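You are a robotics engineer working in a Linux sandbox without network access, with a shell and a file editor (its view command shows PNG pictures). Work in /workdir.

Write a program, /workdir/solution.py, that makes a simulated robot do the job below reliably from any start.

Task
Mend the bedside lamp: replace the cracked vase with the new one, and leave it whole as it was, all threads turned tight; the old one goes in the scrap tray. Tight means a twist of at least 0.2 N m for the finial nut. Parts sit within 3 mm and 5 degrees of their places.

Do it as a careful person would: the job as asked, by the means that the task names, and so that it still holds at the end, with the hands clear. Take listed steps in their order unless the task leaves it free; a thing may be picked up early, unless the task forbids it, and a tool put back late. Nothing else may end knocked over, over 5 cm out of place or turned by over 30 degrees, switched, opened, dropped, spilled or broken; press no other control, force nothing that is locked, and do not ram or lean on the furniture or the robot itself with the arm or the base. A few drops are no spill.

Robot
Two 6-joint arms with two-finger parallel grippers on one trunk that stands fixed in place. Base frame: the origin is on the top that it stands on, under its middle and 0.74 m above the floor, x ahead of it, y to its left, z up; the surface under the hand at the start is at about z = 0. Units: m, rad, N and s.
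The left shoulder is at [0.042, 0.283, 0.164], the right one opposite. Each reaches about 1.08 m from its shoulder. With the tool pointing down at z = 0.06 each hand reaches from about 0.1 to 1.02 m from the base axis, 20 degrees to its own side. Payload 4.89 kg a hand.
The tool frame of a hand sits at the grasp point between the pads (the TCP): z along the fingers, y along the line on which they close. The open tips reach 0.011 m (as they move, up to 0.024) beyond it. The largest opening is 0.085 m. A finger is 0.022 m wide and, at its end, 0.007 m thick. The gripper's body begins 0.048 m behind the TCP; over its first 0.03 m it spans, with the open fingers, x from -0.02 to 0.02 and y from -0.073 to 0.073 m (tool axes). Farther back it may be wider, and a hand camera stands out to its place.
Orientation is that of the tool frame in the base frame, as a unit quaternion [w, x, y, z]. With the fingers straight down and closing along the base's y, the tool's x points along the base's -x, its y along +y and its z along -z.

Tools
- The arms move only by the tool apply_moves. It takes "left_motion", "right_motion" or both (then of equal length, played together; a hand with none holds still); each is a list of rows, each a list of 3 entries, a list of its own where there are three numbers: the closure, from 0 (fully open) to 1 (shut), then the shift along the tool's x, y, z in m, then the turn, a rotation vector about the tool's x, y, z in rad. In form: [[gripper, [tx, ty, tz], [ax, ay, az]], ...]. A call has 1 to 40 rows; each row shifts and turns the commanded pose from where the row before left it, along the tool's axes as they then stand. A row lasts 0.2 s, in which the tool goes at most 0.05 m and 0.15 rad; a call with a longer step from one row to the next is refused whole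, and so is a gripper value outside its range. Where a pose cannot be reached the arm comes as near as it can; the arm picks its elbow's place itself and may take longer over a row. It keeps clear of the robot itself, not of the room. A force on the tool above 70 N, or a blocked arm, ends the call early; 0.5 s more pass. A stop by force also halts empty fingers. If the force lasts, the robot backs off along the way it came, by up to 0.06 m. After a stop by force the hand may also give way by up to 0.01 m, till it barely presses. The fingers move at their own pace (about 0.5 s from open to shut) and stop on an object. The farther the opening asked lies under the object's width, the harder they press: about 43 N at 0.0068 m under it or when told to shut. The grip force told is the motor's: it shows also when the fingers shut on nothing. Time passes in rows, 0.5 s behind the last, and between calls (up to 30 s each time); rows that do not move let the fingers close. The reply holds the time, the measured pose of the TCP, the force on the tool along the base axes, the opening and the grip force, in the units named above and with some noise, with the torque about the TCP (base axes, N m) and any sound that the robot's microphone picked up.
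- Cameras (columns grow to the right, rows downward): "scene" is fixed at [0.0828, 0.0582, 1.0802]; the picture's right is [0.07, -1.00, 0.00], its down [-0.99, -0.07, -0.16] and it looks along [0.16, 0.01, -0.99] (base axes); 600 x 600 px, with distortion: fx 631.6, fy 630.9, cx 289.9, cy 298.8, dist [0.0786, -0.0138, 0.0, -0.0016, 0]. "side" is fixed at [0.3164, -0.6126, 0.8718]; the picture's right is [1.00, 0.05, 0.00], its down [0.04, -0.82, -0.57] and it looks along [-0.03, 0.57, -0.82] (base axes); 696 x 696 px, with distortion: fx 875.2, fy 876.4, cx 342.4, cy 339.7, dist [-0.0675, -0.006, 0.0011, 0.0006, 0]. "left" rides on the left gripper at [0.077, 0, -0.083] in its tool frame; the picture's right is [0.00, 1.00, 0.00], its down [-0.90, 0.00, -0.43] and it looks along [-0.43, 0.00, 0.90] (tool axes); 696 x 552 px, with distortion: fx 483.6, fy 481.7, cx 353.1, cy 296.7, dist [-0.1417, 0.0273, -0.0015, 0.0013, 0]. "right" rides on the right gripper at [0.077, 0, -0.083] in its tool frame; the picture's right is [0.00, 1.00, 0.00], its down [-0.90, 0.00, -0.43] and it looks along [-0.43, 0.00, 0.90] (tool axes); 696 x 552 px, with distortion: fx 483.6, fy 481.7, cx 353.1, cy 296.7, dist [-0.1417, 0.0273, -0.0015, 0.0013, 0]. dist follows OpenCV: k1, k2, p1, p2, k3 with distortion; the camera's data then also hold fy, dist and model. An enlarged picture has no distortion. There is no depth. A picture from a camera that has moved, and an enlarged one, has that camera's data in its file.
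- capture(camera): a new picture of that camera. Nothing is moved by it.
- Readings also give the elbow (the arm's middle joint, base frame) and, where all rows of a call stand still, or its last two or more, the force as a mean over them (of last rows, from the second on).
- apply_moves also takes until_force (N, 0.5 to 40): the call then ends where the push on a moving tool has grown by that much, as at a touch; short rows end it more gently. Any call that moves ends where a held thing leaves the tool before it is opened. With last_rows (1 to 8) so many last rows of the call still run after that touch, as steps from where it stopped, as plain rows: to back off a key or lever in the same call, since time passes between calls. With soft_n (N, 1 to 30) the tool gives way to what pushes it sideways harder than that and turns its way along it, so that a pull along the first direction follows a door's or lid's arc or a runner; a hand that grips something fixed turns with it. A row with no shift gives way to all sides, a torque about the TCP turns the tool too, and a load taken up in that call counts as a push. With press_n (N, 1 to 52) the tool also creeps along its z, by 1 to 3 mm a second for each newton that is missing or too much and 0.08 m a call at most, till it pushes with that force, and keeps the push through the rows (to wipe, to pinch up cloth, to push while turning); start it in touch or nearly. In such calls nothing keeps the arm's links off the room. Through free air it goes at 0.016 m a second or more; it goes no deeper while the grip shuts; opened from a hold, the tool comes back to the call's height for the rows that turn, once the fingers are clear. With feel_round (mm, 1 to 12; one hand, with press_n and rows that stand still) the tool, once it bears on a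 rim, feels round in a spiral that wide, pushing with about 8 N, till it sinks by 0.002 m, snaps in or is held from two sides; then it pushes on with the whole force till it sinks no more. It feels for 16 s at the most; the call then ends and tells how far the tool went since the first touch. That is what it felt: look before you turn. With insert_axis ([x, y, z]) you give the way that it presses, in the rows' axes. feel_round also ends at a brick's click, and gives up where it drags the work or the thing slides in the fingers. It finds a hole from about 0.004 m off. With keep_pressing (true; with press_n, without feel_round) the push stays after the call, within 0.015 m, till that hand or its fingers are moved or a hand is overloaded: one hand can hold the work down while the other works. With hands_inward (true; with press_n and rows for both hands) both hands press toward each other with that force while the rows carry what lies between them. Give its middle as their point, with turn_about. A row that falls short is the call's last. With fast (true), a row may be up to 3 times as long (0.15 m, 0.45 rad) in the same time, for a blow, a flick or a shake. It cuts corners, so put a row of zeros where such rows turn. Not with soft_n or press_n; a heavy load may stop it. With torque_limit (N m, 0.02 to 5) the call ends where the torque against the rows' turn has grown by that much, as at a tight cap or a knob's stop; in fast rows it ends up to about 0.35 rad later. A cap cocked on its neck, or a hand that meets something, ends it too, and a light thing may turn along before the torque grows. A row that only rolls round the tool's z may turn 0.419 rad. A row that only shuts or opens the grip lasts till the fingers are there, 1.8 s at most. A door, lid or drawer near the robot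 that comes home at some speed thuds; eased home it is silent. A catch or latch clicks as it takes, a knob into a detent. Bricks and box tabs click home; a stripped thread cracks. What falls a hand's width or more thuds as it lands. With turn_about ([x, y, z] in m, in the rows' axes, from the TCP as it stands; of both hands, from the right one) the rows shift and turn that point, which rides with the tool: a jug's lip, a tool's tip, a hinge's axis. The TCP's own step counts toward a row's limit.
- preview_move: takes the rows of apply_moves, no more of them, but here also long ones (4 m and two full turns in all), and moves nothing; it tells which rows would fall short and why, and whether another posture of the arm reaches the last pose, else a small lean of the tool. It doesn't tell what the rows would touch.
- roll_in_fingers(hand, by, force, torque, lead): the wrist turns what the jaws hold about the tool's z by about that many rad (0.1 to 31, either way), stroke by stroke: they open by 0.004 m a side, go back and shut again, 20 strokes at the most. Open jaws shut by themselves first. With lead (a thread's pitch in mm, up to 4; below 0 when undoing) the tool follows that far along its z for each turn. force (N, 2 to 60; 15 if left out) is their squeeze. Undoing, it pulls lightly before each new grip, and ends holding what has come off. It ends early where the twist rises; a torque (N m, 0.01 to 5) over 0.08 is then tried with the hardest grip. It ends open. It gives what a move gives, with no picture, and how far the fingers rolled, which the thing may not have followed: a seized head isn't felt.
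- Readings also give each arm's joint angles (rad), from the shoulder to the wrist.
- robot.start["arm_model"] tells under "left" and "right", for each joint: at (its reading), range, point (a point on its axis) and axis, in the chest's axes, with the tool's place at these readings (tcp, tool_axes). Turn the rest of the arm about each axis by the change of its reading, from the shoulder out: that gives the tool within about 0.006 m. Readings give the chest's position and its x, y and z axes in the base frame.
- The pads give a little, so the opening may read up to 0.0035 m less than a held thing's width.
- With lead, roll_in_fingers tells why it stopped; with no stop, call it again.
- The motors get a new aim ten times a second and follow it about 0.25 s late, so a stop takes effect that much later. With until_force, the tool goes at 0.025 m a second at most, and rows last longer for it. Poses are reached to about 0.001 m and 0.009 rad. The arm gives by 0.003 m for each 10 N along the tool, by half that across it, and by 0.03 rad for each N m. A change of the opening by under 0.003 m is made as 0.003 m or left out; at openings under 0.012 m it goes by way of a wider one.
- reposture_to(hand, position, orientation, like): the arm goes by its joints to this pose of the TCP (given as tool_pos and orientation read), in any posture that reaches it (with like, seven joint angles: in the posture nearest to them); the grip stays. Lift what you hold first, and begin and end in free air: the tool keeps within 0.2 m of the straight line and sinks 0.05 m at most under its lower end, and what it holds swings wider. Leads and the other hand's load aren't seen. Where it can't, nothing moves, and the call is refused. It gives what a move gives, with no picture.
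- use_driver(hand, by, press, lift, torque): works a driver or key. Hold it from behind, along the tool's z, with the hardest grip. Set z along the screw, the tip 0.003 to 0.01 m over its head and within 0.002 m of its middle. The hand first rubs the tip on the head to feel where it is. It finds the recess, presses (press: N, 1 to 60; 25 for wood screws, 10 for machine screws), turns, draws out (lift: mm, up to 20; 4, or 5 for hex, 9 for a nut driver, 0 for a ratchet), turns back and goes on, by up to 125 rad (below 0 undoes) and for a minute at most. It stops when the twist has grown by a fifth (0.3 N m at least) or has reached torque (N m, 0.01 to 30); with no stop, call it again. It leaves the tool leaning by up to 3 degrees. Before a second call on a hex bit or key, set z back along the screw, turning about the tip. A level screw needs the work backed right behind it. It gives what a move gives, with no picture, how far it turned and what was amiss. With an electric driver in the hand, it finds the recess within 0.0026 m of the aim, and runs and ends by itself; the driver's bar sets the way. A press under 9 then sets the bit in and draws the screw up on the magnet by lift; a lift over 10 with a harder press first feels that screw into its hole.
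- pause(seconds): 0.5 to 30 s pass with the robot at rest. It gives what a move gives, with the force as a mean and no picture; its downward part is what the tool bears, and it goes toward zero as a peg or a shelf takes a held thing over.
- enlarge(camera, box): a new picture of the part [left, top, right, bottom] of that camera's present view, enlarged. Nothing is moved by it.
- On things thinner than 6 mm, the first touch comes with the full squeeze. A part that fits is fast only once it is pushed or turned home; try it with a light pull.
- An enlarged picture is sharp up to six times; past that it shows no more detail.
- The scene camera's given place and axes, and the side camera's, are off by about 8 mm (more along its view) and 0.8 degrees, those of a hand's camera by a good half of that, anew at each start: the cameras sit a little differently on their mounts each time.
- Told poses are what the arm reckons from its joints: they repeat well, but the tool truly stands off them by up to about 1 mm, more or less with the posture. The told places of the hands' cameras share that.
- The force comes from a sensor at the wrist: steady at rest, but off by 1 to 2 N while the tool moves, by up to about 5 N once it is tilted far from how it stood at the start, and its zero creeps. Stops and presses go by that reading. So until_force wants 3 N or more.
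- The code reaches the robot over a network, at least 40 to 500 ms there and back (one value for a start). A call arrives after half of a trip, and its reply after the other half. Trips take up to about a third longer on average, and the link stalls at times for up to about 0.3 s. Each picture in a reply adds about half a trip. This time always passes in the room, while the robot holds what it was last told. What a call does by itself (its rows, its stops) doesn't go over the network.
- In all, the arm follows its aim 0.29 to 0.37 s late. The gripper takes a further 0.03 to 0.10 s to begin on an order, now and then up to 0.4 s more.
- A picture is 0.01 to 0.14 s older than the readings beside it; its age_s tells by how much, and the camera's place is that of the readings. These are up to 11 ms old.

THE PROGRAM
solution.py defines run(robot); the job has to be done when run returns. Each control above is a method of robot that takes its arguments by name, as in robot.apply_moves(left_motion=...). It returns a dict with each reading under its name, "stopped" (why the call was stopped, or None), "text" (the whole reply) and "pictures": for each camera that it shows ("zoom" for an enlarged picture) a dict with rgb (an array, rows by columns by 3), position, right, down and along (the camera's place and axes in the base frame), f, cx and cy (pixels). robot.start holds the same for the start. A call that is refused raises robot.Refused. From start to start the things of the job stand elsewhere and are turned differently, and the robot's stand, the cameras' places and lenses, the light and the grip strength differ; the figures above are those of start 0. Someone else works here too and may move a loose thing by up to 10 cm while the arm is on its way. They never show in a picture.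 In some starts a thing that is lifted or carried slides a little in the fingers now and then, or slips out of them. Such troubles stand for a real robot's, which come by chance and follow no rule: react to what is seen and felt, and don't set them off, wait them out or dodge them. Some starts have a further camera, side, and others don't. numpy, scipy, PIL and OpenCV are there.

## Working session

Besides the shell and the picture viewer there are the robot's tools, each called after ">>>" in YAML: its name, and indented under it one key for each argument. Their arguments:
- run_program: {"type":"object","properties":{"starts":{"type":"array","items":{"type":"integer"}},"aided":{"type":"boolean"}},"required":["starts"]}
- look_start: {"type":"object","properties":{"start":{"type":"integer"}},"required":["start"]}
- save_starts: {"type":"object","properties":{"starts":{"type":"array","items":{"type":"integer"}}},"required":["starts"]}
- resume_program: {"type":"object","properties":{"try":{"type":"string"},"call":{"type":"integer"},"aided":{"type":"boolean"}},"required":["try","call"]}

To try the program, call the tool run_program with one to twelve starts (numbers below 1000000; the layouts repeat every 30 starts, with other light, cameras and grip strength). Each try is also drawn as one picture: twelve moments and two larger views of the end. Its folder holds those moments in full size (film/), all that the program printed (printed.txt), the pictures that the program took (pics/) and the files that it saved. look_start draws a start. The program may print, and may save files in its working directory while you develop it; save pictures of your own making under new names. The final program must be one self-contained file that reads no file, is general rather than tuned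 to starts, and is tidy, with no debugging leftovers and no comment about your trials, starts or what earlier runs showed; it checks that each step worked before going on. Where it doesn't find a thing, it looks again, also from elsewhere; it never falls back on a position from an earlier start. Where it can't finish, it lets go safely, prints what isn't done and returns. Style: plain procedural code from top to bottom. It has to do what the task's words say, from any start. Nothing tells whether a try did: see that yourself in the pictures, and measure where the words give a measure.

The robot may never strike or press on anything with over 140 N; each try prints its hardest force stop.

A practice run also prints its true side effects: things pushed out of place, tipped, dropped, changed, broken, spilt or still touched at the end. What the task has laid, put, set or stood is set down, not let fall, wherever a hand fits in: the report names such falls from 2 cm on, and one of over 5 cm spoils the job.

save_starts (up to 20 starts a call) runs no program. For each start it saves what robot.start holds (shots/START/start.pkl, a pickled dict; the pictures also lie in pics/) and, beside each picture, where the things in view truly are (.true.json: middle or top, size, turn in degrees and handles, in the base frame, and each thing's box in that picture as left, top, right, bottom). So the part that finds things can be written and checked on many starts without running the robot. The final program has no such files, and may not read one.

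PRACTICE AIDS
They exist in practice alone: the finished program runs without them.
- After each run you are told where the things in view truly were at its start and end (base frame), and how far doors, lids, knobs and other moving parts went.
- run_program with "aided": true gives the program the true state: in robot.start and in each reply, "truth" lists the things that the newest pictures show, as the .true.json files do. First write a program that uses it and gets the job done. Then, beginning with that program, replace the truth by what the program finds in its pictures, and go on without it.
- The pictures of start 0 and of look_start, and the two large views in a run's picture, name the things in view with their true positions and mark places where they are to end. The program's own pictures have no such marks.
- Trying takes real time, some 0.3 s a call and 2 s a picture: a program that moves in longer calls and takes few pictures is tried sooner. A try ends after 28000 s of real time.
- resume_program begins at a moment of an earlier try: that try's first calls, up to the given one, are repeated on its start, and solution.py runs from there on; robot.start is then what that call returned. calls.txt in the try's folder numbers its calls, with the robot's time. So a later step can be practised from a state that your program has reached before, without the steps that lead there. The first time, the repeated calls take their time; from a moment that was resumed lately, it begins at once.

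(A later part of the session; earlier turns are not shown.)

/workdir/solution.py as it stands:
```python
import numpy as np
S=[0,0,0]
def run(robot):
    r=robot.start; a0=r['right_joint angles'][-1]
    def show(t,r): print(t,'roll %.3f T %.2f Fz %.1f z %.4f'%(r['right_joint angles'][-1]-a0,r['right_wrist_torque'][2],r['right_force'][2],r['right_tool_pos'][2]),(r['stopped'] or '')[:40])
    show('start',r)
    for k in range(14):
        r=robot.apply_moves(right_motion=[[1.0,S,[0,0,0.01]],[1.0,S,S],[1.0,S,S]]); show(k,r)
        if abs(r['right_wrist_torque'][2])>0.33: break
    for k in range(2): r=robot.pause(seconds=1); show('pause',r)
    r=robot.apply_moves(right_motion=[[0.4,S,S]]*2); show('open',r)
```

```bash
cd /workdir && ls && wc -l src/*.py && cat mk.sh && cat src/job.py
```

```text
an.py
chk.py
dev.py
e30.py
e31.py
e32.py
e33.py
e34.py
e35.py
e36.py
ed.py
final_027.py
lg.sh
lib0.py
m.py
mk.sh
mkdrop.py
mont.py
off.py
old
pics
pk.py
prof.py
rodstat.py
runs
shots
simpk.py
sm.py
solution.py
src
src_bak_020
src_bak_023
start0
summ.py
t1.py
t10.py
t11.py
t12.py
t13.py
t2.py
t20.py
t21.py
t22.py
t23.py
t24.py
t25.py
t26.py
t27.py
t28.py
t3.py
t4.py
t5.py
t6.py
t7.py
t8.py
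t9.py
tf.py
tl.py
v
  208 src/aided.py
   26 src/collect.py
   88 src/debug.py
   18 src/drop.py
   41 src/head.py
  744 src/job.py
  141 src/motion.py
  244 src/plan.py
  348 src/see.py
   54 src/shapes.py
   10 src/x.py
    8 src/y.py
    5 src/z.py
 1935 total
#!/bin/sh
cd /workdir/src && cat head.py shapes.py motion.py see.py plan.py job.py "$@" > ../solution.py && python3 -m pyflakes ../solution.py 2>/dev/null; python3 -c "import ast;ast.parse(open('../solution.py').read())"


# ---------------------------------------------------------------- looking for things

class Stuck(Exception):
    """The job cannot go on."""


class OutOfReach(Stuck):
    """Neither hand can see a loose part or get at it."""


def look_at(hand, point, distance, tilts, turn=0.0, subject=None):
    """Brings the hand's camera to about this distance from the point and takes a picture; None if it can't.

    With a subject, it prefers a side from which nothing else hides the point."""
    azimuths = bearing(hand, point) + 0.3 * SIDE[hand] + turn + 0.6 * np.array([0, 1, -1, 2, -2, 3, -3, 4, -4])
    poses = np.array([np.r_[point - attitude(azimuth, tilt) @ (EYE + (distance + further) * GAZE), azimuth, tilt]
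                      for further in (0.0, 0.07, 0.15) for azimuth in azimuths for tilt in tilts])
    poses = poses[clearances(hand, poses, obstacles([now.held]), 0.085) > 0.025]
    if subject:
        lines = point - (frame(poses)[1] @ GAZE)[:, None] * np.arange(0.012, distance, 0.005)[:, None]
        poses = poses[np.argsort(obstacles([subject]).query(lines)[0].min(1) < 0.007, kind="stable")]
    return look(hand) if any(travel(hand, pose) for pose in poses[:8]) else None


def views_round(hand, point, distance):
    views = [view for turn in (1.2, -1.2) for view in [look_at(hand, point, distance, (0.0, -0.3), turn)] if view]
    if not views:
        raise Stuck(f"the {hand} hand can't get a look at the lamp")
    return views


def overview(hand, poses):
    """Pictures from those of the poses that the hand gets to; the left hand takes their mirror images."""
    mirror = np.array([1, SIDE[hand], 1, SIDE[hand], 1])
    views = [look(hand) for pose in poses if travel(hand, pose * mirror)]
    chart_table(views)
    return views


def resting_path(hand):
    turns = np.array([0.3, 0.8, 1.3, 1.8] if hand == "left" else [0.2, -0.4])
    return [np.r_[shoulder(hand) + 0.52 * heading(turn) + 0.3 * UP, turn + 0.25 * SIDE[hand], 0] for turn in turns]


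def rest(hand):
    """Swings an arm out of the other's way."""
    path = resting_path(hand)
    if not (travel(hand, path[0], path[1:]) and move(hand, path[1:])):
        raise Stuck(f"the {hand} arm can't get out of the way")


def call_in_left():
    """Brings the left arm in place of the right one, and learns from the lamp how its camera sits."""
    rest("right")
    move("left", resting_path("left")[::-1])
    if not now.mount["left"].any():
        views = views_round("left", now.things["foot"][0], 0.36)
        fit(SHAPES["foot"], now.things["foot"], views, [0] * 6, (0.016, 0.012, 0.008, 0.005, 0.003, 0.002),
            pieces_of(now.stack), calibrate=True)


def calibrate_on_lamp(shade):
    """Looks at the lamp from all round, which tells its place and how the camera sits on the hand."""
    place, spread = shade[0] * (1, 1, 0), [0.02, 0.02, 0, 0, 0, 0]
    over = place + 0.275 * UP
    poses = [np.r_[over, bearing("right", over) + turn, 0] for turn in (2.3, 0.8, -0.8, -2.3)]
    views = overview("right", [np.r_[over - 0.04 * heading(1.4), 1.4, 0.68], *poses])
    if len(views) < 4:
        return False
    lamp = [SHAPES[name][0].reshape(-1, 3) + SEAT[name] * UP for name in ("shade", "finial")]
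    pose, _ = fit(lamp[:1], standing(place), views[1:], spread, (0.016, 0.012, 0.008, 0.006), calibrate=True)
    pose, match = fit(lamp, pose, views, spread, (*FINE, 0.0015), calibrate=True)
    now.stack = ["old vase", "cap", "diffuser", "shade", "finial"]
    set_lamp(pose[0])
    now.things["shade"] = with_spokes(now.things["shade"], views[-1])
    now.shade_axes = now.things["shade"][1]
    return match > 0.5


def set_lamp(place):
    now.things["foot"] = standing(place)
    for name in now.stack:
        now.things[name] = seat(name), now.things.get(name, ORIGIN)[1]


def find_lamp_again():
    """Looks for the lamp from two sides and follows it if it has shifted."""
    name, place = "shade" if "shade" in now.stack else "foot", now.things["foot"][0]
    views = views_round("right", place + 0.1 * UP, 0.35)
    poses = {part: now.things.pop(part) for part in lamp_parts()}
    pose = recognise(name, views, [SEAT.get(name, 0.0)])
    now.things.update(poses)
    if pose and np.linalg.norm((pose[0] - place)[:2]) > 0.003:
        set_lamp(refit(name, pose, views, ())[0][0] * (1, 1, 0))


def survey():
    """Finds the lamp, the leaflet, the tray, the new vase and the bare table."""
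    rest("left")
    views = []
    for poses in VANTAGES:
        views += overview("right", poses)
        if not now.stack:
            shade = recognise("shade", views, [SEAT["shade"]])
            if shade is None or not calibrate_on_lamp(shade):
                now.things, now.stack, now.mount["right"] = {}, [], np.zeros(6)
                continue
        for name in ("leaflet", "tray", "new vase"):
            pose = now.things.get(name) or recognise(name, views)
            if pose:
                now.things[name] = pose
        if all(name in now.things for name in SHAPES):
            break
    missing = [name for name in ("shade", "tray", "new vase") if name not in now.things]
    if missing:
        raise Stuck(f"the {missing[0]} is nowhere to be seen")
    keep_lanes()


def on_rod(name, view, leeway=0.006):
    """The part's pose if the picture shows it on the rod, within the leeway of its seat; else None."""
    spread = [0.001, 0.001, 0.01, 0, 0, 0]
    pose, match = fit(SHAPES[name], standing(seat(name)), [view], spread, (0.008, 0.006, 0.004, 0.002))
    shown = min(evidence(name, pose, [view]), match) > (0.45 if name in ("finial", "shade", "cap") else 0.18)
    return pose if shown and abs(pose[0][2] - SEAT[name]) < leeway else None


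def note_on_rod(name, rise=0.0):
    now.stack.append(name)
    now.things[name] = seat(name) + rise * UP, now.shade_axes if name == "shade" else np.eye(3)


def seen_in_place(name, views, leeway=0.012):
    """Whether the last picture shows a thing on the table about where it is thought to be; if so, refines its pose."""
    covers = covers_of(name, views[-1])
    pose, score = refit(name, now.things[name], views[-1:], covers)
    if score < 0.15 or np.linalg.norm(pose[0] - now.things[name][0]) > leeway:
        return False
    now.things[name] = refit(name, now.things[name] if views[1:] else pose, views, covers, FINE)[0]
    return True


def inspect(hand, name):
    """Looks for a part from above its supposed place and from the side. Notes its pose and gives the first picture."""
    for _ in range(3):
        place, axes = centre(name), now.things[name][1]
        above = look_at(hand, place, 0.25, (-0.3, 0.0), 0.0, name)
        pose = above and recognise_loose(name, [above])
        if not pose:
            return None
        now.things[name] = pose
        if np.linalg.norm((centre(name) - place)[:2]) < 0.05:
            views = [view for view in (above, look_at(hand, centre(name), 0.22, (0.55, 0.35, 0.15), 0.4, name)) if view]
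            pose = recognise_loose(name, views)
            if pose:
                pose = refit(name, pose, views, covers_of(name, above))[0]
                if name == "shade" and upright(pose):
                    pose = with_spokes((pose[0], rot(yaw_of(axes) * UP)), above)
                now.things[name] = pose
                return above
    return None


def locate(hand, name):
    """Finds a loose part: where it was last, then round there, then anywhere. Gives its picture from above, or None."""
    place, above = centre(name), inspect(hand, name)
    for poses in ([], *VANTAGES):
        if above:
            break
        views = overview(hand, poses) if poses else [look_at(hand, place, 0.45, (-0.3, 0.0), 0.9)]
        pose = any(views) and recognise_loose(name, views)
        if pose:
            now.things[name] = pose
            above = inspect(hand, name)
    return above


# ---------------------------------------------------------------- taking and setting down

def lower(hand, depth, stride, **options):
    """Lowers the tool; tells whether it met something."""
    move(hand, [shifted(where(hand), -depth * UP)], stride, **{"until_force": 3.5, **options})
    return bool(now.reading["stopped"])


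def held_pose(hand):
    return chained(tool_frame(hand), now.hold)


def held_bottom(hand):
    return np.vstack(placed(SHAPES[now.held], held_pose(hand)))[:, 2].min()


def gripping(hand):
    return now.reading[hand + "_grip_width"] > 0.014 and "left the tool" not in str(now.reading["stopped"])


def fit_in_hand(hand, view):
    """The score and pose of the held part in the picture: it may have slid down the pads and swung between them."""
    (origin, axes), (tcp, basis), fits = held_pose(hand), tool_frame(hand), []
    slips = [(slide, swing) for slide in np.arange(0.007, 0.04, 0.007) for swing in (0.0, 0.2, -0.2)]
    for slide, swing in [(0.0, 0.0), *slips]:
        turn = rot(swing * basis[:, 1])
        pose, match = fit(SHAPES[now.held], (tcp + turn @ (origin - slide * UP - tcp), turn @ axes), [view],
                          [0.006, 0.001, 0.006, 0, 0.1, 0], (0.005, *FINE), basis=basis)
        fits.append((match + evidence(now.held, pose, [view]) - 0.2 * (slide > 0), pose))
    return best_first(fits)[0]


def still_held(hand):
    """Feels and looks whether the part is still in the fingers, and notes where it has slid to."""
    if not gripping(hand):
        return False
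    (origin, axes), (score, pose) = held_pose(hand), fit_in_hand(hand, look(hand))
    if score > 0.35 and (np.linalg.norm(pose[0] - origin) > 0.0045 or pose[1][:, 2] @ axes[:, 2] < np.cos(0.08)):
        now.hold, now.slid = relative(tool_frame(hand), pose), True
    return True


def let_go(hand, opening):
    """Opens the fingers and draws them back."""
    now.things[now.held], now.held = held_pose(hand), None
    set_fingers(hand, opening)
    for pose in (backed(where(hand), STANDOFF), shifted(where(hand), STANDOFF * UP), backed(where(hand), 0.04)):
        if reachable(hand, [pose]):
            return move(hand, [pose])
    return False


def close_on(hand, name, pose):
    """Shuts the fingers on the part at this pose; tells whether they hold it."""
    set_fingers(hand, 0.0)
    offset, axes = relative(tool_frame(hand), pose)
    now.held, now.hold, now.slid = name, (offset * (1, 0, 1), axes), False
    return gripping(hand)


def approach(hand, poses, opening, rise):
    """Goes to stand off the first of the poses that the arm can work at, and gives that pose, or None."""
    for pose in poses[:10]:
        path = route(hand, backed(pose, STANDOFF), [pose, shifted(pose, rise * UP)])
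        if path:
            now.grip[hand] = closure(opening)
            return pose if follow(hand, path) else None
    return None


def grasp_loose(hand, name, opening, poses, above):
    """Takes a loose part, looking again on the way in. Gives whether it is held, or None if there is no way to it."""
    first, pose = now.things[name][0], approach(hand, poses, opening, LIFT)
    if pose is None:
        return None
    views = [above, look(hand)]
    if not seen_in_place(name, views):
        return False
    if (move(hand, [shifted(pose, now.things[name][0] - first)], 0.005, until_force=6)
            and seen_in_place(name, views + [look(hand)]) and settle(hand, shifted(pose, now.things[name][0] - first))):
        if close_on(hand, name, now.things[name]):
            return True
        let_go(hand, opening)
    else:
        move(hand, [backed(where(hand), STANDOFF)])
    return False


def gripping_stances(hand, name):
    """Poses for the usual grip on a part that stands on the table. The shade's spokes allow only some."""
    (point, axes), grip = now.things[name], GRIPS[name]
    azimuths = yaw_of(axes) + np.arange(-6, 7) * np.pi / 3 if name == "shade" else None
    return stances(hand, grip_hold(grip), point, grip[4], LIFT, [name], azimuths)


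def near_rod(name, pose, margin):
    return np.linalg.norm((pose[0] - now.things["foot"][0])[:2]) < SHAPES[name][0][..., 0].max() + margin


def lift_clear(hand):
    """Lifts the held part straight up, off the rod or off the table; tells whether it is still held.

    The shade may have come down over another part."""
    height = 0.115 if now.held == "shade" else LIFT
    if near_rod(now.held, held_pose(hand), 0.03):
        height = ROD_TOP + 0.03
    for _ in range(3):
        if height - held_bottom(hand) > 0.03:
            move(hand, [shifted(where(hand), 0.02 * UP)], 0.01)
        if gripping(hand) and height - held_bottom(hand) > 0.003:
            follow(hand, [shifted(where(hand), (height - held_bottom(hand)) * UP)])
        if not still_held(hand):
            return False
        if held_bottom(hand) > height - 0.01:
            break
    return True


def set_down(hand, azimuth, point):
    """Lowers the held part from above the point till it rests there and lets go; tells whether it stands."""
    name = now.held
    if not still_held(hand):
        return False
    hold, stands = resting_hold()
    move(hand, [holding_pose(hold, point + 0.015 * UP, azimuth)], 0.005, until_force=4)
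    if not (lower(hand, 0.03, 0.002) and gripping(hand)) or held_bottom(hand) > point[2] + 0.016:
        return False
    let_go(hand, GRIPS[name][4])
    if stands:
        suppose_standing(name, point[2])
    return stands


def suppose_standing(name, height):
    now.things[name] = np.r_[centre(name)[:2], height], rot(yaw_of(now.things[name][1]) * UP)


def set_aside(name, hand="right"):
    """Puts the held part on a free place from which the right hand can take it again; tells whether it stands there.

    If this grip can't right it, it is laid so that the next one can."""
    grip, (hold, stands), tried = GRIPS[name], resting_hold(), []
    azimuths = where(hand)[3] + np.arange(-3, 4) * np.pi / 3 if name == "shade" else None
    for point in free_places(name, stands and name != now.wanted)[:600]:
        if len(tried) > 16 or any(np.linalg.norm(point - other) < 0.05 for other in tried):
            continue
        if not stances("right", grip_hold(grip), point, grip[4], LIFT, [name], azimuths):
< truncated lines 403-471 >
...d("finial", now.things["finial"], 0.1):
        return False
    lamp, angles = now.things["foot"][0], np.radians(np.arange(0, 360, 2.0))
    patches = lamp + 0.031 * heading(angles)[:, None] + lathe((4, 196), (9, 196))[:, ::4].reshape(-1, 3)
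    view = look_at("right", lamp + 0.2 * UP, 0.2, (-0.4,))
    brass = likeness(colours(view, patches)[0], "brass").mean(1) if view else 0 * angles
    if brass.max() < 0.7:
        return False
    outward = np.angle(np.exp(1j * angles) @ (brass > brass.max() - 0.2))
    axes = rot(outward * UP) @ rot([0, 0.6, 0])
    now.things["finial"] = lamp + 0.032 * heading(outward) + 0.194 * UP - 0.015 * axes[:, 2], axes
    return True


def take_from_ring(name):
    """Pinches the wedged finial with the corners of the fingertips. It won't be straight enough in them for the rod."""
    lamp, outward = now.things["foot"][0], yaw_of(now.things[name][1])
    plane, corner, poses = bearing("right", lamp), lamp + 0.029 * heading(outward) + 0.216 * UP, []
    for azimuth, tilt in np.array([(outward, -0.7), (outward + np.pi, 0.7), (outward, -0.35), (outward + np.pi, 0.35)]):
        tcp = corner - attitude(azimuth, tilt) @ (0.011 * np.sign(tilt), 0, 0.023)
        poses.append(np.r_[tcp, plane + wrap(azimuth - plane), tilt])
    poses = sorted(ranked("right", poses, 0.034, LIFT, lamp_parts() + [name]), key=lambda pose: -abs(pose[4]))
    pose = approach("right", poses, 0.034, LIFT)
    if pose is None:
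        raise Stuck(f"the hand can't get at the {name}")
    ease_to("right", pose)
    lower("right", 0.031, 0.002)
    close_on("right", name, now.things[name])
    now.slid = True


def take_from_table(name):
    """Finds a loose part and takes it in the right hand, standing it up or shifting it first if need be.

    Tells whether it took it: the old vase is left if it turns out to be in the tray."""
    for _ in range(8):
        above, held = locate("right", name), None
        if above and name == "old vase" and within(name, "tray"):
            return False
        if above and upright(now.things[name]) and now.things[name][0][2] < 0.03:
            held = grasp_loose("right", name, GRIPS[name][4], gripping_stances("right", name), above)
        if held:
            return True
        if held is None:
            retrieve(name, above)
    raise Stuck(f"the {name} could not be picked up")


# ---------------------------------------------------------------- work at the rod

def spin(angle, grip, stride, lead=0.0):
    """Rows that roll the tool about its z and follow a thread's lead, in whole tenths of a millimetre."""
    angles = np.linspace(0, angle, int(abs(angle) / stride) + 2)
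    steps = np.diff([np.round(lead * angles / (2 * np.pi), 4), angles]).T.tolist()
    return [[grip, [0.0, 0.0, advance], [0.0, 0.0, turn]] for advance, turn in steps]


def wrist_roll():
    return now.reading["right_joint angles"][-1]


def regrip(roll, height):
    """Lets the finial go, rolls the wrist to this reading and takes hold again with the tool at this height."""
    loose = closure(0.038)
    play("right", [[loose, STILL, STILL]] + spin(roll - wrist_roll(), loose, 0.4))
    descent = [0.0, 0.0, float(where("right")[2] - height)]
    play("right", [[loose, descent, STILL], [loose, STILL, STILL], [1.0, STILL, STILL]])


def stroke(roll, stride, **options):
    """Turns the held finial till the wrist reads this roll. Gives how far the thread has carried it up."""
    first = wrist_roll()
    play("right", spin(roll - first, 1.0, stride, PITCH), **options)
    return PITCH * (first - wrist_roll()) / (2 * np.pi)


def pull():
    return now.free_force - now.reading["right_force"][2]


def on_thread():
    """Pulls lightly on the finial and eases off again; tells whether it holds."""
    height = where("right")[2]
    for _ in range(5):
        play("right", [[1.0, [0.0, 0.0, -0.0018], STILL]])
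        if pull() > 3.5:
            play("right", [[1.0, [0.0, 0.0, pull() * GIVE], STILL]])
            return True
        if where("right")[2] > height + 0.0025:
            break
    return False


def unscrew():
    """Undoes the held finial stroke by stroke till it lifts off."""
    height = where("right")[2]
    for _ in range(14):
        height += stroke(-STROKE / 2, 0.4)
        if not on_thread():
            if move("right", [shifted(where("right"), 0.012 * UP)], 0.001, until_force=5) or not gripping("right"):
                return
        regrip(STROKE / 2, height)
    raise Stuck("the finial does not come off")


def check_lamp(view, covers):
    """Follows the lamp's foot if it has shifted."""
    old = now.things["foot"]
    pose, match = fit(SHAPES["foot"], old, [view], [0.01, 0.01, 0, 0, 0, 0], NEAR, covers)
    if match > 0.7 and np.linalg.norm(pose[0] - old[0]) > 0.003:
        set_lamp(pose[0])


def rise_off_rod(name):
    return ROD_TOP + 0.03 - SEAT[name]


def rod_stances(name, hold, putting_on):
    """The hand's poses at the part's seat. The finial leaves the wrist a whole stroke. The shade is taken between its
    spokes and put back as it was turned."""
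    azimuths = None
    if name == "finial":
        azimuths = [bearing("right", seat(name)) + (STROKE if putting_on else -STROKE) / 2]
    elif name == "shade" and putting_on:
        azimuths = yaw_of(now.shade_axes) - yaw_of(attitude(0.0, 0.0) @ hold[1]) + np.arange(-3, 4) * 2 * np.pi / 3
    elif name == "shade":
        azimuths = yaw_of(now.shade_axes) + np.arange(-6, 7) * np.pi / 3
    return stances("right", hold, seat(name), GRIPS[name][4], rise_off_rod(name), lamp_parts() + [name], azimuths)


def take_from_rod(name):
    """Takes hold of the topmost part on the lamp. If it isn't there, it is looked for on the table."""
    grip = GRIPS[name]
    for _ in range(3):
        first = seat(name)
        pose = approach("right", rod_stances(name, grip_hold(grip), False), grip[4], rise_off_rod(name))
        if pose is None:
            raise Stuck(f"the hand can't get at the {name}")
        view = look("right")
        if grip[0]:
            check_lamp(view, pieces_of(now.stack))
        if not on_rod(name, view, 0.012):
            find_lamp_again()
            continue
        if not ease_to("right", shifted(pose, seat(name) - first)):
            move("right", [backed(where("right"), STANDOFF)])
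            find_lamp_again()
            continue
        now.free_force = now.reading["right_force"][2]
        if close_on("right", name, now.things[name]):
            now.stack.remove(name)
            if name == "finial":
                unscrew()
            return
        let_go("right", grip[4])
        set_lamp(now.things["foot"][0])
    now.stack.remove(name)
    if not locate("right", name) or now.things[name][0][2] > 0.09:
        raise Stuck(f"the {name} could not be taken off the rod")


def over_rod(name):
    """Carries the held part over the rod's top. Gives the hand's azimuth there, or None."""
    for pose in rod_stances(name, now.hold, True)[:10]:
        path = route("right", shifted(pose, rise_off_rod(name) * UP), [pose, backed(pose, STANDOFF)])
        if path:
            if not (follow("right", path) and still_held("right")) or now.slid:
                return None
            if GRIPS[name][0]:
                check_lamp(look("right"), pieces_of(now.stack) + placed(SHAPES[name], held_pose("right")))
            return pose[3]
    raise Stuck(f"the {name} can't be brought over the rod")


def likeliest_shift(misses):
    """Where the hole most likely fits over the rod, given where its mouth has come to rest so far, from the rod's top.

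    The nearer a miss was, the deeper the hole's chamfer let it sink."""
    shifts = np.stack(np.meshgrid(*[np.linspace(-0.008, 0.008, 65)] * 2), -1)
    odds = (1 + (shifts ** 2).sum(2) / 0.002 ** 2) ** -2
    if misses:
        gaps = np.linalg.norm(shifts[:, :, None] - np.array(misses)[:, :2], axis=3)
        levels = np.array(misses)[:, 2] + np.maximum(CHAMFER - gaps, 0)
        misfits = (levels - levels.mean(2, keepdims=True)) / 0.001
        odds *= np.prod(np.minimum(0.2 + gaps / 0.0012, 1) / (1 + misfits ** 2) ** 3, axis=2)
        odds /= 1 + (levels.mean(2) / 0.0015) ** 2
    return np.r_[shifts.reshape(-1, 2)[np.argmax(cv2.GaussianBlur(odds / odds.max(), (0, 0), 2))], 0]


def touches(name):
    """Carries the held part over the rod and lowers it onto the top, time after time. Yields how deep it got."""
    azimuth, misses = over_rod(name), []
    origin = now.things["foot"][0] + (ROD_TOP - HOLE_HEIGHT.get(name, 0)) * UP
    while azimuth is not None and len(misses) < 24:
        pose = holding_pose(now.hold, origin + likeliest_shift(misses) + 0.006 * UP, azimuth)
        if not misses:
            move("right", [at_height(pose, where("right")[2])])
        ease_to("right", pose)
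        now.free_force = now.reading["right_force"][2]
        lower("right", 0.014, 0.0015)
        misses.append(held_pose("right")[0] - origin)
        yield -misses[-1][2]
        move("right", [at_height(where("right"), pose[2])], 0.003, until_force=6)
        if not still_held("right") or now.slid:
            return


def thread(name):
    """Puts the held part over the rod and slides it down to its seat; tells whether it is there."""
    if not any(depth > 0.005 for depth in touches(name)):
        return False
    for _ in range(6):
        if not gripping("right"):
            return False
        met = lower("right", held_pose("right")[0][2] - SEAT[name] + 0.006, 0.004, until_force=5, soft_n=2)
        if met and held_pose("right")[0][2] < SEAT[name] + 0.006:
            let_go("right", GRIPS[name][4])
            note_on_rod(name)
            return bool(on_rod(name, look("right")))
        if not still_held("right"):
            return False
    return False


def screw_on(name):
    """Starts the held finial on its thread and turns it tight; tells whether it is."""
    for _ in touches(name):
        stroke(STROKE / 2, 0.3, press_n=5)
        height = where("right")[2]
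        if on_thread():
            break
    else:
        return False
    for _ in range(12):
        regrip(-STROKE / 2, height)
        height += stroke(STROKE / 2, 0.2, torque_limit=TIGHT)
        tight = bool(now.reading["stopped"]) and tighten(height)
        if tight:
            break
    let_go("right", GRIPS[name][4])
    note_on_rod(name)
    return tight and bool(on_rod(name, look("right")))


def tighten(height):
    """Turns slowly, with fresh grips; tells whether the finial then stands still under well over the twist asked."""
    for _ in range(4):
        regrip(min(wrist_roll(), STROKE / 2 - 1.0), height)
        first = wrist_roll()
        stroke(first + 0.6, 0.02, torque_limit=1.75 * TIGHT)
        if "torque" not in str(now.reading["stopped"]):
            break
        if wrist_roll() - first < 0.05:
            return True
    return False


def scrap(name):
    """Stands the held part in the tray; tells whether it is there."""
    for _ in range(4):
        point = now.things["tray"][0] + 0.004 * UP
        for pose in stances("right", now.hold, point, 0.085, 0.1, [name])[:10]:
            watch = backed(shifted(pose, 0.04 * UP), 0.1)
            path = route("right", watch, [shifted(pose, 0.06 * UP), pose, backed(pose, STANDOFF)])
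            if path:
                break
        else:
            raise Stuck("the hand can't get to the tray")
        if not (follow("right", path) and still_held("right")):
            return False
        now.things[name] = held_pose("right")
        if not seen_in_place("tray", [look("right")], 0.015):
            tray = recognise("tray", overview("right", VANTAGES[0]))
            now.things["tray"] = tray or now.things["tray"]
            continue
        return (move("right", [shifted(pose, 0.06 * UP)]) and set_down("right", pose[3], point)
                and seen_in_place(name, [look("right")]))
    raise Stuck("the tray is nowhere to be seen")


# ---------------------------------------------------------------- the job

def bring(name, deliver):
    """Takes a part from wherever it is and delivers it. After a slip or a miss, it is found and taken anew."""
    now.wanted = None if deliver is set_aside else name
    for _ in range(8):
        if name in now.stack:
            take_from_rod(name)
        elif name == "finial" and finial_in_ring():
            take_from_ring(name)
        elif deliver is set_aside:
            if retrieve(name, locate("right", name)):
                return
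        elif not take_from_table(name):
            return
        if now.held and lift_clear("right") and deliver(name):
            return
        if now.held and gripping("right") and lift_clear("right"):
            set_aside(name)
        if now.held:
            give_up_hold("right")
    raise Stuck(f"the {name} did not get to its place")


def work_through(steps):
    """Does the steps and strikes them off. A part that has fallen out of reach may be reached once more is cleared."""
    while steps:
        name, deliver = steps[0]
        try:
            bring(name, deliver)
        except OutOfReach:
            if deliver is not set_aside and not (deliver is scrap and lies_on(name, "tray")):
                raise
            if "shade" in now.stack:
                steps.insert(steps.index(("shade", thread)), steps[0])
        steps.pop(0)


def begin(robot):
    now.robot, now.reading = robot, robot.start
    now.grip = dict.fromkeys(SIDE, 0.0)                    # each hand's last closure
    now.mount = {hand: np.zeros(6) for hand in SIDE}       # how each hand's camera sits off its told place
    now.green = {}                                         # the table's colour in each hand's camera
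    now.things, now.stack = {}, []                         # the poses of things; the parts on the rod, lowest first
    now.held, now.hold, now.slid = None, None, False       # the held part, its pose in the tool's axes, whether it slid
    now.bare, now.table = np.zeros((2, *cells(0).shape[:2]), np.uint8)
    now.wall = cells(0)[..., 0].max()


def stand_clear():
    """Sets down whatever is still held and raises the working hand."""
    for hand in SIDE:
        if now.held and now.grip[hand] == 1.0:
            give_up_hold(hand)
    travel("right", at_height(where("right"), 0.38))


def run(robot):
    begin(robot)
    steps = [("finial", set_aside), ("shade", set_aside), ("diffuser", set_aside), ("cap", set_aside),
             ("old vase", scrap),
             ("new vase", thread), ("cap", thread), ("diffuser", thread), ("shade", thread), ("finial", screw_on)]
    try:
        survey()
        work_through(steps)
        print("The lamp is mended and the cracked vase is in the scrap tray.")
    except (Stuck, robot.Refused) as trouble:
        undone = [f"{deliver.__name__.replace('_', ' ')} the {name}" for name, deliver in steps]
        print(f"Stopped: {trouble}. Not done: {', '.join(undone)}.")
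    stand_clear()
```

```bash
cd /workdir && ./mk.sh && md5sum solution.py final_027.py && sed -n 325,405p src/job.py
```

```text
26fab1fc9e688321d5e0994edc789db2  solution.py
26fab1fc9e688321d5e0994edc789db2  final_027.py
            continue
        if not stances("right", grip_hold(grip), point, grip[4], LIFT, [name], azimuths):
            continue
        poses = stances(hand, hold, point, grip[4], LIFT, [name], azimuths)
        if not stands:
            poses = [pose for pose in poses
                     if loose_stances("right", name, chained(frame(pose), now.hold), grip[4], 0.3)]
        for pose in poses[:1] + poses[1:][-1:]:
            path = route(hand, shifted(pose, LIFT * UP), [pose, backed(pose, STANDOFF)])
            if path:
                return follow(hand, path) and set_down(hand, pose[3], point) and seen_in_place(name, [look(hand)], 0.02)
        tried += [point] * bool(poses)
    raise Stuck(f"there is no free place for the {name}")


def restage(hand, name, above):
    """Puts a part on a free place. Gives whether it stands there, or None if this hand can't see it or get at it."""
    for opening, poses in ways_to_take(hand, name) if above else []:
        held = grasp_loose(hand, name, opening, poses, above)
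        if held is not None:
            done = held and lift_clear(hand) and set_aside(name, hand)
            if now.held:
                give_up_hold(hand)
            return done
    return None


def clear_round(name):
    """Shifts a parked part that stands close to this one; tells whether there was one to shift."""
    for other in SEAT.keys() - {name, "old vase", *now.stack}:
        if cKDTree(np.vstack(pieces_of([other]))).query(centre(name))[0] < 0.085:
            if restage("right", other, locate("right", other)) is not None:
                return True
    return False


def retrieve(name, above):
    """Restages a fallen or hemmed-in part, with the left hand if the right one can't; tells whether it stands."""
    done = restage("right", name, above)
    if done is None and above and clear_round(name):
        return False
    if done is None:
        call_in_left()
        done = restage("left", name, locate("left", name))
        rest("left")
    if done is None:
        raise OutOfReach(f"the {name} is out of both hands' sight or reach")
    return done


def give_up_hold(hand):
    """After a slip or a failed step: whatever is in the fingers is lowered to a touch and let go. Near the rod, the
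    part may have fallen back onto it."""
    name = now.held
    if gripping(hand):
        lower(hand, max(held_bottom(hand), 0) + 0.02, 0.004)
    let_go(hand, 0.085)
    suppose_standing(name, 0.0)
    if near_rod(name, now.things[name], 0.05):
        below, now.things[name] = now.things[name], standing(seat(name) + 0.03 * UP)
        view = look_at(hand, centre(name), 0.25, (0.45, 0.2, 0.0), 0.4)
        pose = view and on_rod(name, view, 0.014 if name == "finial" else 0.008)
        if pose:
            note_on_rod(name, max(pose[0][2] - SEAT[name], 0))
        elif name != "shade":
            now.things[name] = below


def finial_in_ring():
    """Looks whether the finial has dropped in between the diffuser and the shade's rim, and if so notes its pose."""
    if "shade" not in now.stack or not near_rod("finial", now.things["finial"], 0.1):
        return False
    lamp, angles = now.things["foot"][0], np.radians(np.arange(0, 360, 2.0))
    patches = lamp + 0.031 * heading(angles)[:, None] + lathe((4, 196), (9, 196))[:, ::4].reshape(-1, 3)
    view = look_at("right", lamp + 0.2 * UP, 0.2, (-0.4,))
    brass = likeness(colours(view, patches)[0], "brass").mean(1) if view else 0 * angles
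    if brass.max() < 0.7:
        return False
    outward = np.angle(np.exp(1j * angles) @ (brass > brass.max() - 0.2))
    axes = rot(outward * UP) @ rot([0, 0.6, 0])
    now.things["finial"] = lamp + 0.032 * heading(outward) + 0.194 * UP - 0.015 * axes[:, 2], axes
```

```bash
cd /workdir && cat src/head.py src/motion.py && cat ed.py chk.py && cat src/debug.py
```

```text
"""Mends the bedside lamp.

The right hand unscrews the finial, lifts the shade, the diffuser and the cap off the rod, stands the cracked vase in
the scrap tray, and builds the lamp up again round the new vase. Things are found by fitting their shapes to the hand
camera's pictures. The left hand only fetches a fallen part that the right one can't get at. Units: m, rad, N.
"""
from types import SimpleNamespace

import cv2
import numpy as np
from scipy.ndimage import convolve1d
from scipy.sparse.csgraph import dijkstra
from scipy.spatial import cKDTree
from scipy.spatial.transform import Rotation

UP = np.array([0.0, 0.0, 1.0])
ORIGIN = (np.zeros(3), np.eye(3))
STILL = [0.0, 0.0, 0.0]
SIDE = {"right": 1, "left": -1}

TIGHT = 0.2             # the twist asked for on the finial, N m
PITCH = 0.0015          # of the finial's thread
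STROKE = 5.6            # the wrist's roll from one grip on the finial to the next
GIVE = 0.0003           # of the arm along the tool, per newton
STANDOFF = 0.08         # from a grip, back along the fingers
LIFT = 0.045            # of a part over the table
TILTS = (-1.25, 0.72)   # the hand's range of tilt near the table
CELL = 0.004            # of the table's chart

# How far from a shape's outline to search for an edge, round by round.
FAR = (0.018, 0.014, 0.01, 0.006, 0.003)
NEAR = (0.008, 0.005, 0.003, 0.002, 0.0015)
FINE = (0.004, 0.003, 0.002, 0.0015)

# Poses from which the right hand's camera overlooks the table: the first choice, and others for a second look.
VANTAGES = [[(0.46, -0.36, 0.48, 0.0, -0.4), (0.36, -0.1, 0.5, 0.0, -0.4), (0.24, 0.16, 0.44, 1.2, -0.1)],
            [(0.2, 0.05, 0.45, 2.2, 0.0), (0.33, 0.1, 0.45, 0.6, 0.0), (0.42, -0.25, 0.42, 1.2, -0.2),
             (0.45, -0.3, 0.45, -1.8, 0.0)]]

# What is known at present; see begin().
now = SimpleNamespace()


# ---------------------------------------------------------------- geometry
# A hand's pose is [x, y, z, azimuth, tilt]: the fingers lean by the tilt from straight down toward the azimuth and
# close along a level line. A thing's pose is (the middle of its bottom, its axes).

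def rot(vector):
    return Rotation.from_rotvec(vector).as_matrix()


def rotvec(matrix):
    return Rotation.from_matrix(matrix).as_rotvec()


def unit(v):
    return v / np.linalg.norm(v, axis=-1, keepdims=True)


def wrap(angle, period=2 * np.pi):
    return (angle + period / 2) % period - period / 2


def ramp(value, low, high):
    return np.clip((value - low) / (high - low), 0, 1)


def heading(azimuth):
    return np.stack([np.cos(azimuth), np.sin(azimuth), 0 * azimuth], -1)


def yaw_of(axes):
    return np.arctan2(axes[1, 0], axes[0, 0])


def attitude(azimuth, tilt):
    ahead, sin, cos = heading(azimuth), np.sin(tilt)[..., None], np.cos(tilt)[..., None]
    return np.stack([-cos * ahead - sin * UP, np.cross(UP, ahead), sin * ahead - cos * UP], -1)


def frame(pose):
    return pose[..., :3], attitude(pose[..., 3], pose[..., 4])


def standing(point):
    return point, np.eye(3)


def shifted(pose, shift):
    return pose + np.r_[shift, 0, 0]


def at_height(pose, height):
    return shifted(pose, (height - pose[2]) * UP)


def backed(pose, distance):
    return shifted(pose, -distance * frame(pose)[1][:, 2])


def chained(outer, inner):
    return outer[0] + outer[1] @ inner[0], outer[1] @ inner[1]


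def relative(outer, pose):
    return outer[1].T @ (pose[0] - outer[0]), outer[1].T @ pose[1]


def in_steps(path, stride, turn):
    """The poses of a path after its first, with more between them."""
    poses = []
    for start, end in zip(path, path[1:]):
        count = max(np.linalg.norm((end - start)[:3]) / stride, np.linalg.norm((end - start)[3:]) / turn, 1)
        poses += list(np.linspace(start, end, int(np.ceil(count)) + 1)[1:])
    return np.array(poses)


# ---------------------------------------------------------------- moving

def tool_frame(hand):
    w, x, y, z = now.reading[hand + "_orientation"]
    return np.array(now.reading[hand + "_tool_pos"]), Rotation.from_quat([x, y, z, w]).as_matrix()


def where(hand):
    position, axes = tool_frame(hand)
    angles = now.reading[hand + "_joint angles"]
    rough = SIDE[hand] * (angles[0] - angles[-1])
    azimuth = rough + wrap(np.arctan2(-axes[0, 1], axes[1, 1]) - rough)
    return np.r_[position, azimuth, np.arctan2(axes[:, 2] @ heading(azimuth), -axes[2, 2])]


def closure(opening):
    return float(np.clip(1 - opening / 0.085, 0, 1))


def as_rows(hand, poses):
    last, rows = tool_frame(hand), []
    for pose in poses:
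        shift, turn = relative(last, frame(pose))
        rows.append([now.grip[hand], shift.tolist(), rotvec(turn).tolist()])
        last = frame(pose)
    return rows


def play(hand, rows, **options):
    """Plays the rows; tells whether they ran to their end."""
    for first in range(0, len(rows), 40):
        now.reading = now.robot.apply_moves(**{hand + "_motion": rows[first:first + 40]}, **options)
        now.grip[hand] = rows[first:first + 40][-1][0]
        if now.reading["stopped"] or "out of reach" in now.reading["text"]:
            return False
    return True


def move(hand, path, stride=0.04, **options):
    return play(hand, as_rows(hand, in_steps([where(hand), *path], stride, 0.13)), **options)


def settle(hand, pose):
    """Takes out what is left between the tool and the pose after a move; tells whether nothing was in the way."""
    for _ in range(3):
        gap = pose - where(hand)
        if np.linalg.norm(gap[:3]) < 0.0005 and np.abs(gap[3:]).max() < 0.006:
            break
        if not move(hand, [pose - 0.25 * gap], 0.002, until_force=6):
            return False
    return True


def ease_to(hand, pose):
    """Goes slowly to a pose nearby; tells whether nothing was in the way."""
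    return move(hand, [pose], 0.005, until_force=6) and settle(hand, pose)


def set_fingers(hand, opening):
    play(hand, [[closure(opening), STILL, STILL]] * 2)


def reachable(hand, path):
    poses = in_steps([where(hand), *path], 0.3, 0.9)
    return "short" not in now.robot.preview_move(**{hand + "_motion": as_rows(hand, poses)})["text"]
def sub(f,a,b,c=1):
    s=open(f).read(); assert s.count(a)>=1,(f,a); open(f,'w').write(s.replace(a,b) if c==0 else s.replace(a,b,c))
def fn(f,name,new):
    """replace a whole top-level function"""
    import re
    s=open(f).read(); m=re.search(r'^def %s\(.*?(?=^\S|\Z)'%name,s,re.S|re.M) 
    m=re.compile(r'^def %s\(.*?\n(?=\n\n\S|\Z)'%name,re.S|re.M).search(s); assert m,(f,name)
    open(f,'w').write(s[:m.start()]+(new.strip('\n')+'\n' if new else '')+s[m.end()+(0 if new else 2):])
import ast,builtins,sys
src=open('solution.py').read(); t=ast.parse(src)
top=set(dir(builtins))
for n in t.body:
    if isinstance(n,(ast.FunctionDef,ast.ClassDef)): top.add(n.name)
    elif isinstance(n,(ast.Import,ast.ImportFrom)): top|={(a.asname or a.name).split('.')[0] for a in n.names}
    else: top|={x.id for x in ast.walk(n) if isinstance(x,ast.Name) and isinstance(x.ctx,ast.Store)}
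used={x.id for x in ast.walk(t) if isinstance(x,ast.Name) and isinstance(x.ctx,ast.Load)}
print('unused top:',sorted(top-set(dir(builtins))-used))
for n in t.body:
    if isinstance(n,ast.FunctionDef):
        loc={x.id for x in ast.walk(n) if isinstance(x,ast.Name) and isinstance(x.ctx,ast.Store)}|{x.arg for x in ast.walk(n) if isinstance(x,ast.arg)}|{x.name for x in ast.walk(n) if isinstance(x,ast.ExceptHandler)}
        ld={x.id for x in ast.walk(n) if isinstance(x,ast.Name) and isinstance(x.ctx,ast.Load)}
        if ld-loc-top: print(n.name,'undefined',ld-loc-top)
        if loc-ld-{'_'}: print(n.name,'unused',loc-ld-{'_'})
        sh=loc&(top-set(dir(builtins)))
        if sh: print(n.name,'shadows',sh)


# ================= development only
import pickle,functools,time as _time,traceback
_TN={'finial':'finial nut','shade':'pleated bedside shade','diffuser':'opal diffuser','cap':'brass vase cap','old vase':'cracked vase','new vase':'new vase','foot':'weighted lamp foot','tray':'old scrap','leaflet':'leaflet'}
_HT={'finial':.030,'shade':.096,'diffuser':.070,'cap':.014,'old vase':.085,'new vase':.085,'foot':.219,'leaflet':.265}
_T={}; _D=SimpleNamespace(depth=0,n=0,f=None,ev=[])
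def _log(s): _D.f.write('%6.1f %s%s\n'%(now.reading['time'],' '*_D.depth,s)); _D.f.flush()
def _fmt(a):
    if isinstance(a,SimpleNamespace): return 'view%d'%getattr(a,'n',0)
    if isinstance(a,np.ndarray): return str(np.round(a,4).tolist()) if a.size<7 else ('ax%s'%np.round(a[:,2],2).tolist() if a.shape==(3,3) else '..')
    if isinstance(a,(list,tuple)): return '('+','.join(map(_fmt,a[:3]))+(',..%d'%len(a) if len(a)>3 else '')+')'
    if isinstance(a,float): return '%.3f'%a
    return getattr(a,'__name__',str(a))
def _upd(r):
    for t in r.get('truth') or []:
        for k,v in _TN.items():
            if t['name']==v:
                old=_T.get(k); _T[k]=t; c='top' if k=='tray' else 'centre'
                if old and k!=now.held and np.linalg.norm(np.array(old[c])-t[c])>0.004: _log('!! MOVED %s %s -> %s tilt %s'%(k,old[c],t[c],t.get('tilt'))); _D.ev+=['moved:%s@%d'%(k,now.reading['time'])]*(sum(e.startswith('moved:'+k) for e in _D.ev)<2)
def _err(n,pose):
    if n not in _T or n=='tray': return ''
    return ' err %s tilt %s'%(np.round((pose[0]+pose[1][:,2]*_HT[n]/2-_T[n]['centre'])*1000,1).tolist(),_T[n].get('tilt'))
def _wrap(name):
    g=globals(); f=g[name]
    @functools.wraps(f)
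    def w(*a,**k):
        big=name in('bring','survey','locate','take_from_rod','take_from_table','set_aside','thread','screw_on','scrap','take_from_ring','restage','call_in_left','find_lamp_again','give_up_hold','unscrew','tighten','calibrate_on_lamp')
        if big: _log('> %s %s'%(name,' '.join(map(_fmt,a))))
        if name in('take_from_ring','restage','give_up_hold','call_in_left','find_lamp_again','clear_round'): _D.ev.append('%s:%s@%d'%(name,now.held or a[1:2],now.reading['time']))
        _D.depth+=big; hold=getattr(now,'hold',None)
        try: r=f(*a,**k)
        finally: _D.depth-=big
        x=''
        if name in('seen_in_place',) and a[0] in now.things: x=_err(a[0],now.things[a[0]])
        if name in('locate','inspect'): x=_err(a[1],now.things[a[1]])
        if name=='still_held' and now.held:
            x=_err(now.held,held_pose(a[0]))
            if now.hold is not hold: x+=' SLID %s'%np.round((now.hold[0]-hold[0])*1000,1); _D.ev.append('slid:%s@%d'%(now.held,now.reading['time']))
        if name=='calibrate_on_lamp': x=' mount %s lamp %s'%(np.round(now.mount['right']*1000,1),now.things.get('foot',[0])[0])
        if name=='route': _log('route %s -> %s'%(_fmt(a[1]),r and [round(float(p[2]),2) for p in r]))
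        elif name=='reachable':
            if not r: _log('UNREACHABLE %s'%_fmt(a[1][-1]))
        elif not big or r not in(None,True) or x: _log('%s %s -> %s%s'%(name,' '.join(_fmt(v) for v in a[:2] if not big),_fmt(r),x))
        if name=='tighten': _D.ev.append('T%s'%r)
        if name in('thread','screw_on','scrap','set_aside','seen_in_place','on_rod') and not r: _D.ev.append('%s-no:%s@%d'%(name,a[0],now.reading['time']))
        if name=='likeliest_shift' and a[0]: _D.ev[:]=[e for e in _D.ev if e!='peck%d:%s'%(len(a[0])-1,now.held[:3])]+['peck%d:%s'%(len(a[0]),now.held[:3])]
        return r
    g[name]=w
for _n in 'bring survey locate take_from_rod take_from_table set_aside thread screw_on scrap take_from_ring restage call_in_left find_lamp_again inspect give_up_hold unscrew tighten calibrate_on_lamp recognise seen_in_place on_rod still_held route reachable lower on_thread likeliest_shift clear_round approach'.split(): _wrap(_n)
_refit=refit; _evidence=evidence
def refit(name,pose,views,covers,*a,**k):
    r=_refit(name,pose,views,covers,*a,**k)
    if not a: _log('  refit %s score %.2f moved %.1f'%(name,r[1],np.linalg.norm(r[0][0]-pose[0])*1000))
    return r
_on_rod=on_rod
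def on_rod(name,view,*a):
    found,m=fit(SHAPES[name],(seat(name),np.eye(3)),[view],[0.001,0.001,0.01,0,0,0],(0.008,0.006,0.004,0.002)); _log('  rod %s ev %.2f match %.2f dz %.1f'%(name,evidence(name,found,[view]),m,(found[0][2]-SEAT[name])*1000))
    return _on_rod(name,view,*a)
class _Robot:
    def __init__(s,r): s.r=r; s.start=r.start; s.Refused=r.Refused
    def __getattr__(s,n):
        def call(**k):
            r=getattr(s.r,n)(**k); _D.calls+=1
            if n=='apply_moves':
                h='right' if 'right_motion' in k else 'left'; now.reading=r
                ex=[l[:130] for l in r['text'].split('\n') if not l.startswith(('left_','right_','chest','time','right joints','left joints','head pan')) and 'changed by as much' not in l]
                _log('  #%d %s %s F%s T%s w%.4f %s'%(_D.calls,h[0],_fmt(where(h)),r[h+'_force'],r[h+'_wrist_torque'][2],r[h+'_grip_width'],('STOP[%s] '%r['stopped'][:70] if r['stopped'] else '')+' '.join(l for l in ex if not l.startswith('stopped'))))
                if 'heard' in r['text']: _D.ev.append('heard:%s@%d'%(r['text'].split('heard:')[1].split('\n')[0].strip(),r['time']))
                if _D.state: pickle.dump({k:v for k,v in vars(now).items() if k not in('robot','reading','bare','table')},open('state%04d.pkl'%_D.calls,'wb'))
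            _upd(r)
            if n=='capture':
                cam=k['camera']; _D.n+=1; p=dict(r['pictures'][cam]); p['rgb']=cv2.imencode('.png',p['rgb'][:,:,::-1])[1]
                pickle.dump((p,dict({k:v for k,v in now.reading.items() if k not in('pictures','text','truth')},state={k:v for k,v in vars(now).items() if k not in('robot','reading','bare','table')},call=_D.calls),dict(_T)),open('s%03d_%s_.pkl'%(_D.n,cam),'wb'))
            return r
        return call
_look=look
def look(hand):
    v=_look(hand); v.n=_D.n; _log('  view%d #%d'%(v.n,_D.calls)); return v
_run=run
def run(robot):
    _D.f=open('log.txt','w'); _D.calls=0; _D.state=False; _D.ev=[]; now.held=None; now.reading=robot.start; _upd(robot.start); t=_time.process_time()
    try: _run(_Robot(robot))
    except Exception: print(traceback.format_exc()[-700:])
    if hasattr(now,'bare'): pickle.dump((now.bare,now.table),open('table.pkl','wb'))
    print('cpu %d'%(_time.process_time()-t),' '.join(_D.ev)[:400])
import builtins
def print(*a): builtins.print(*[str(x).split('. Not done')[0] for x in a[:1 if str(a[0]).startswith('Stopped') else 9]])
```

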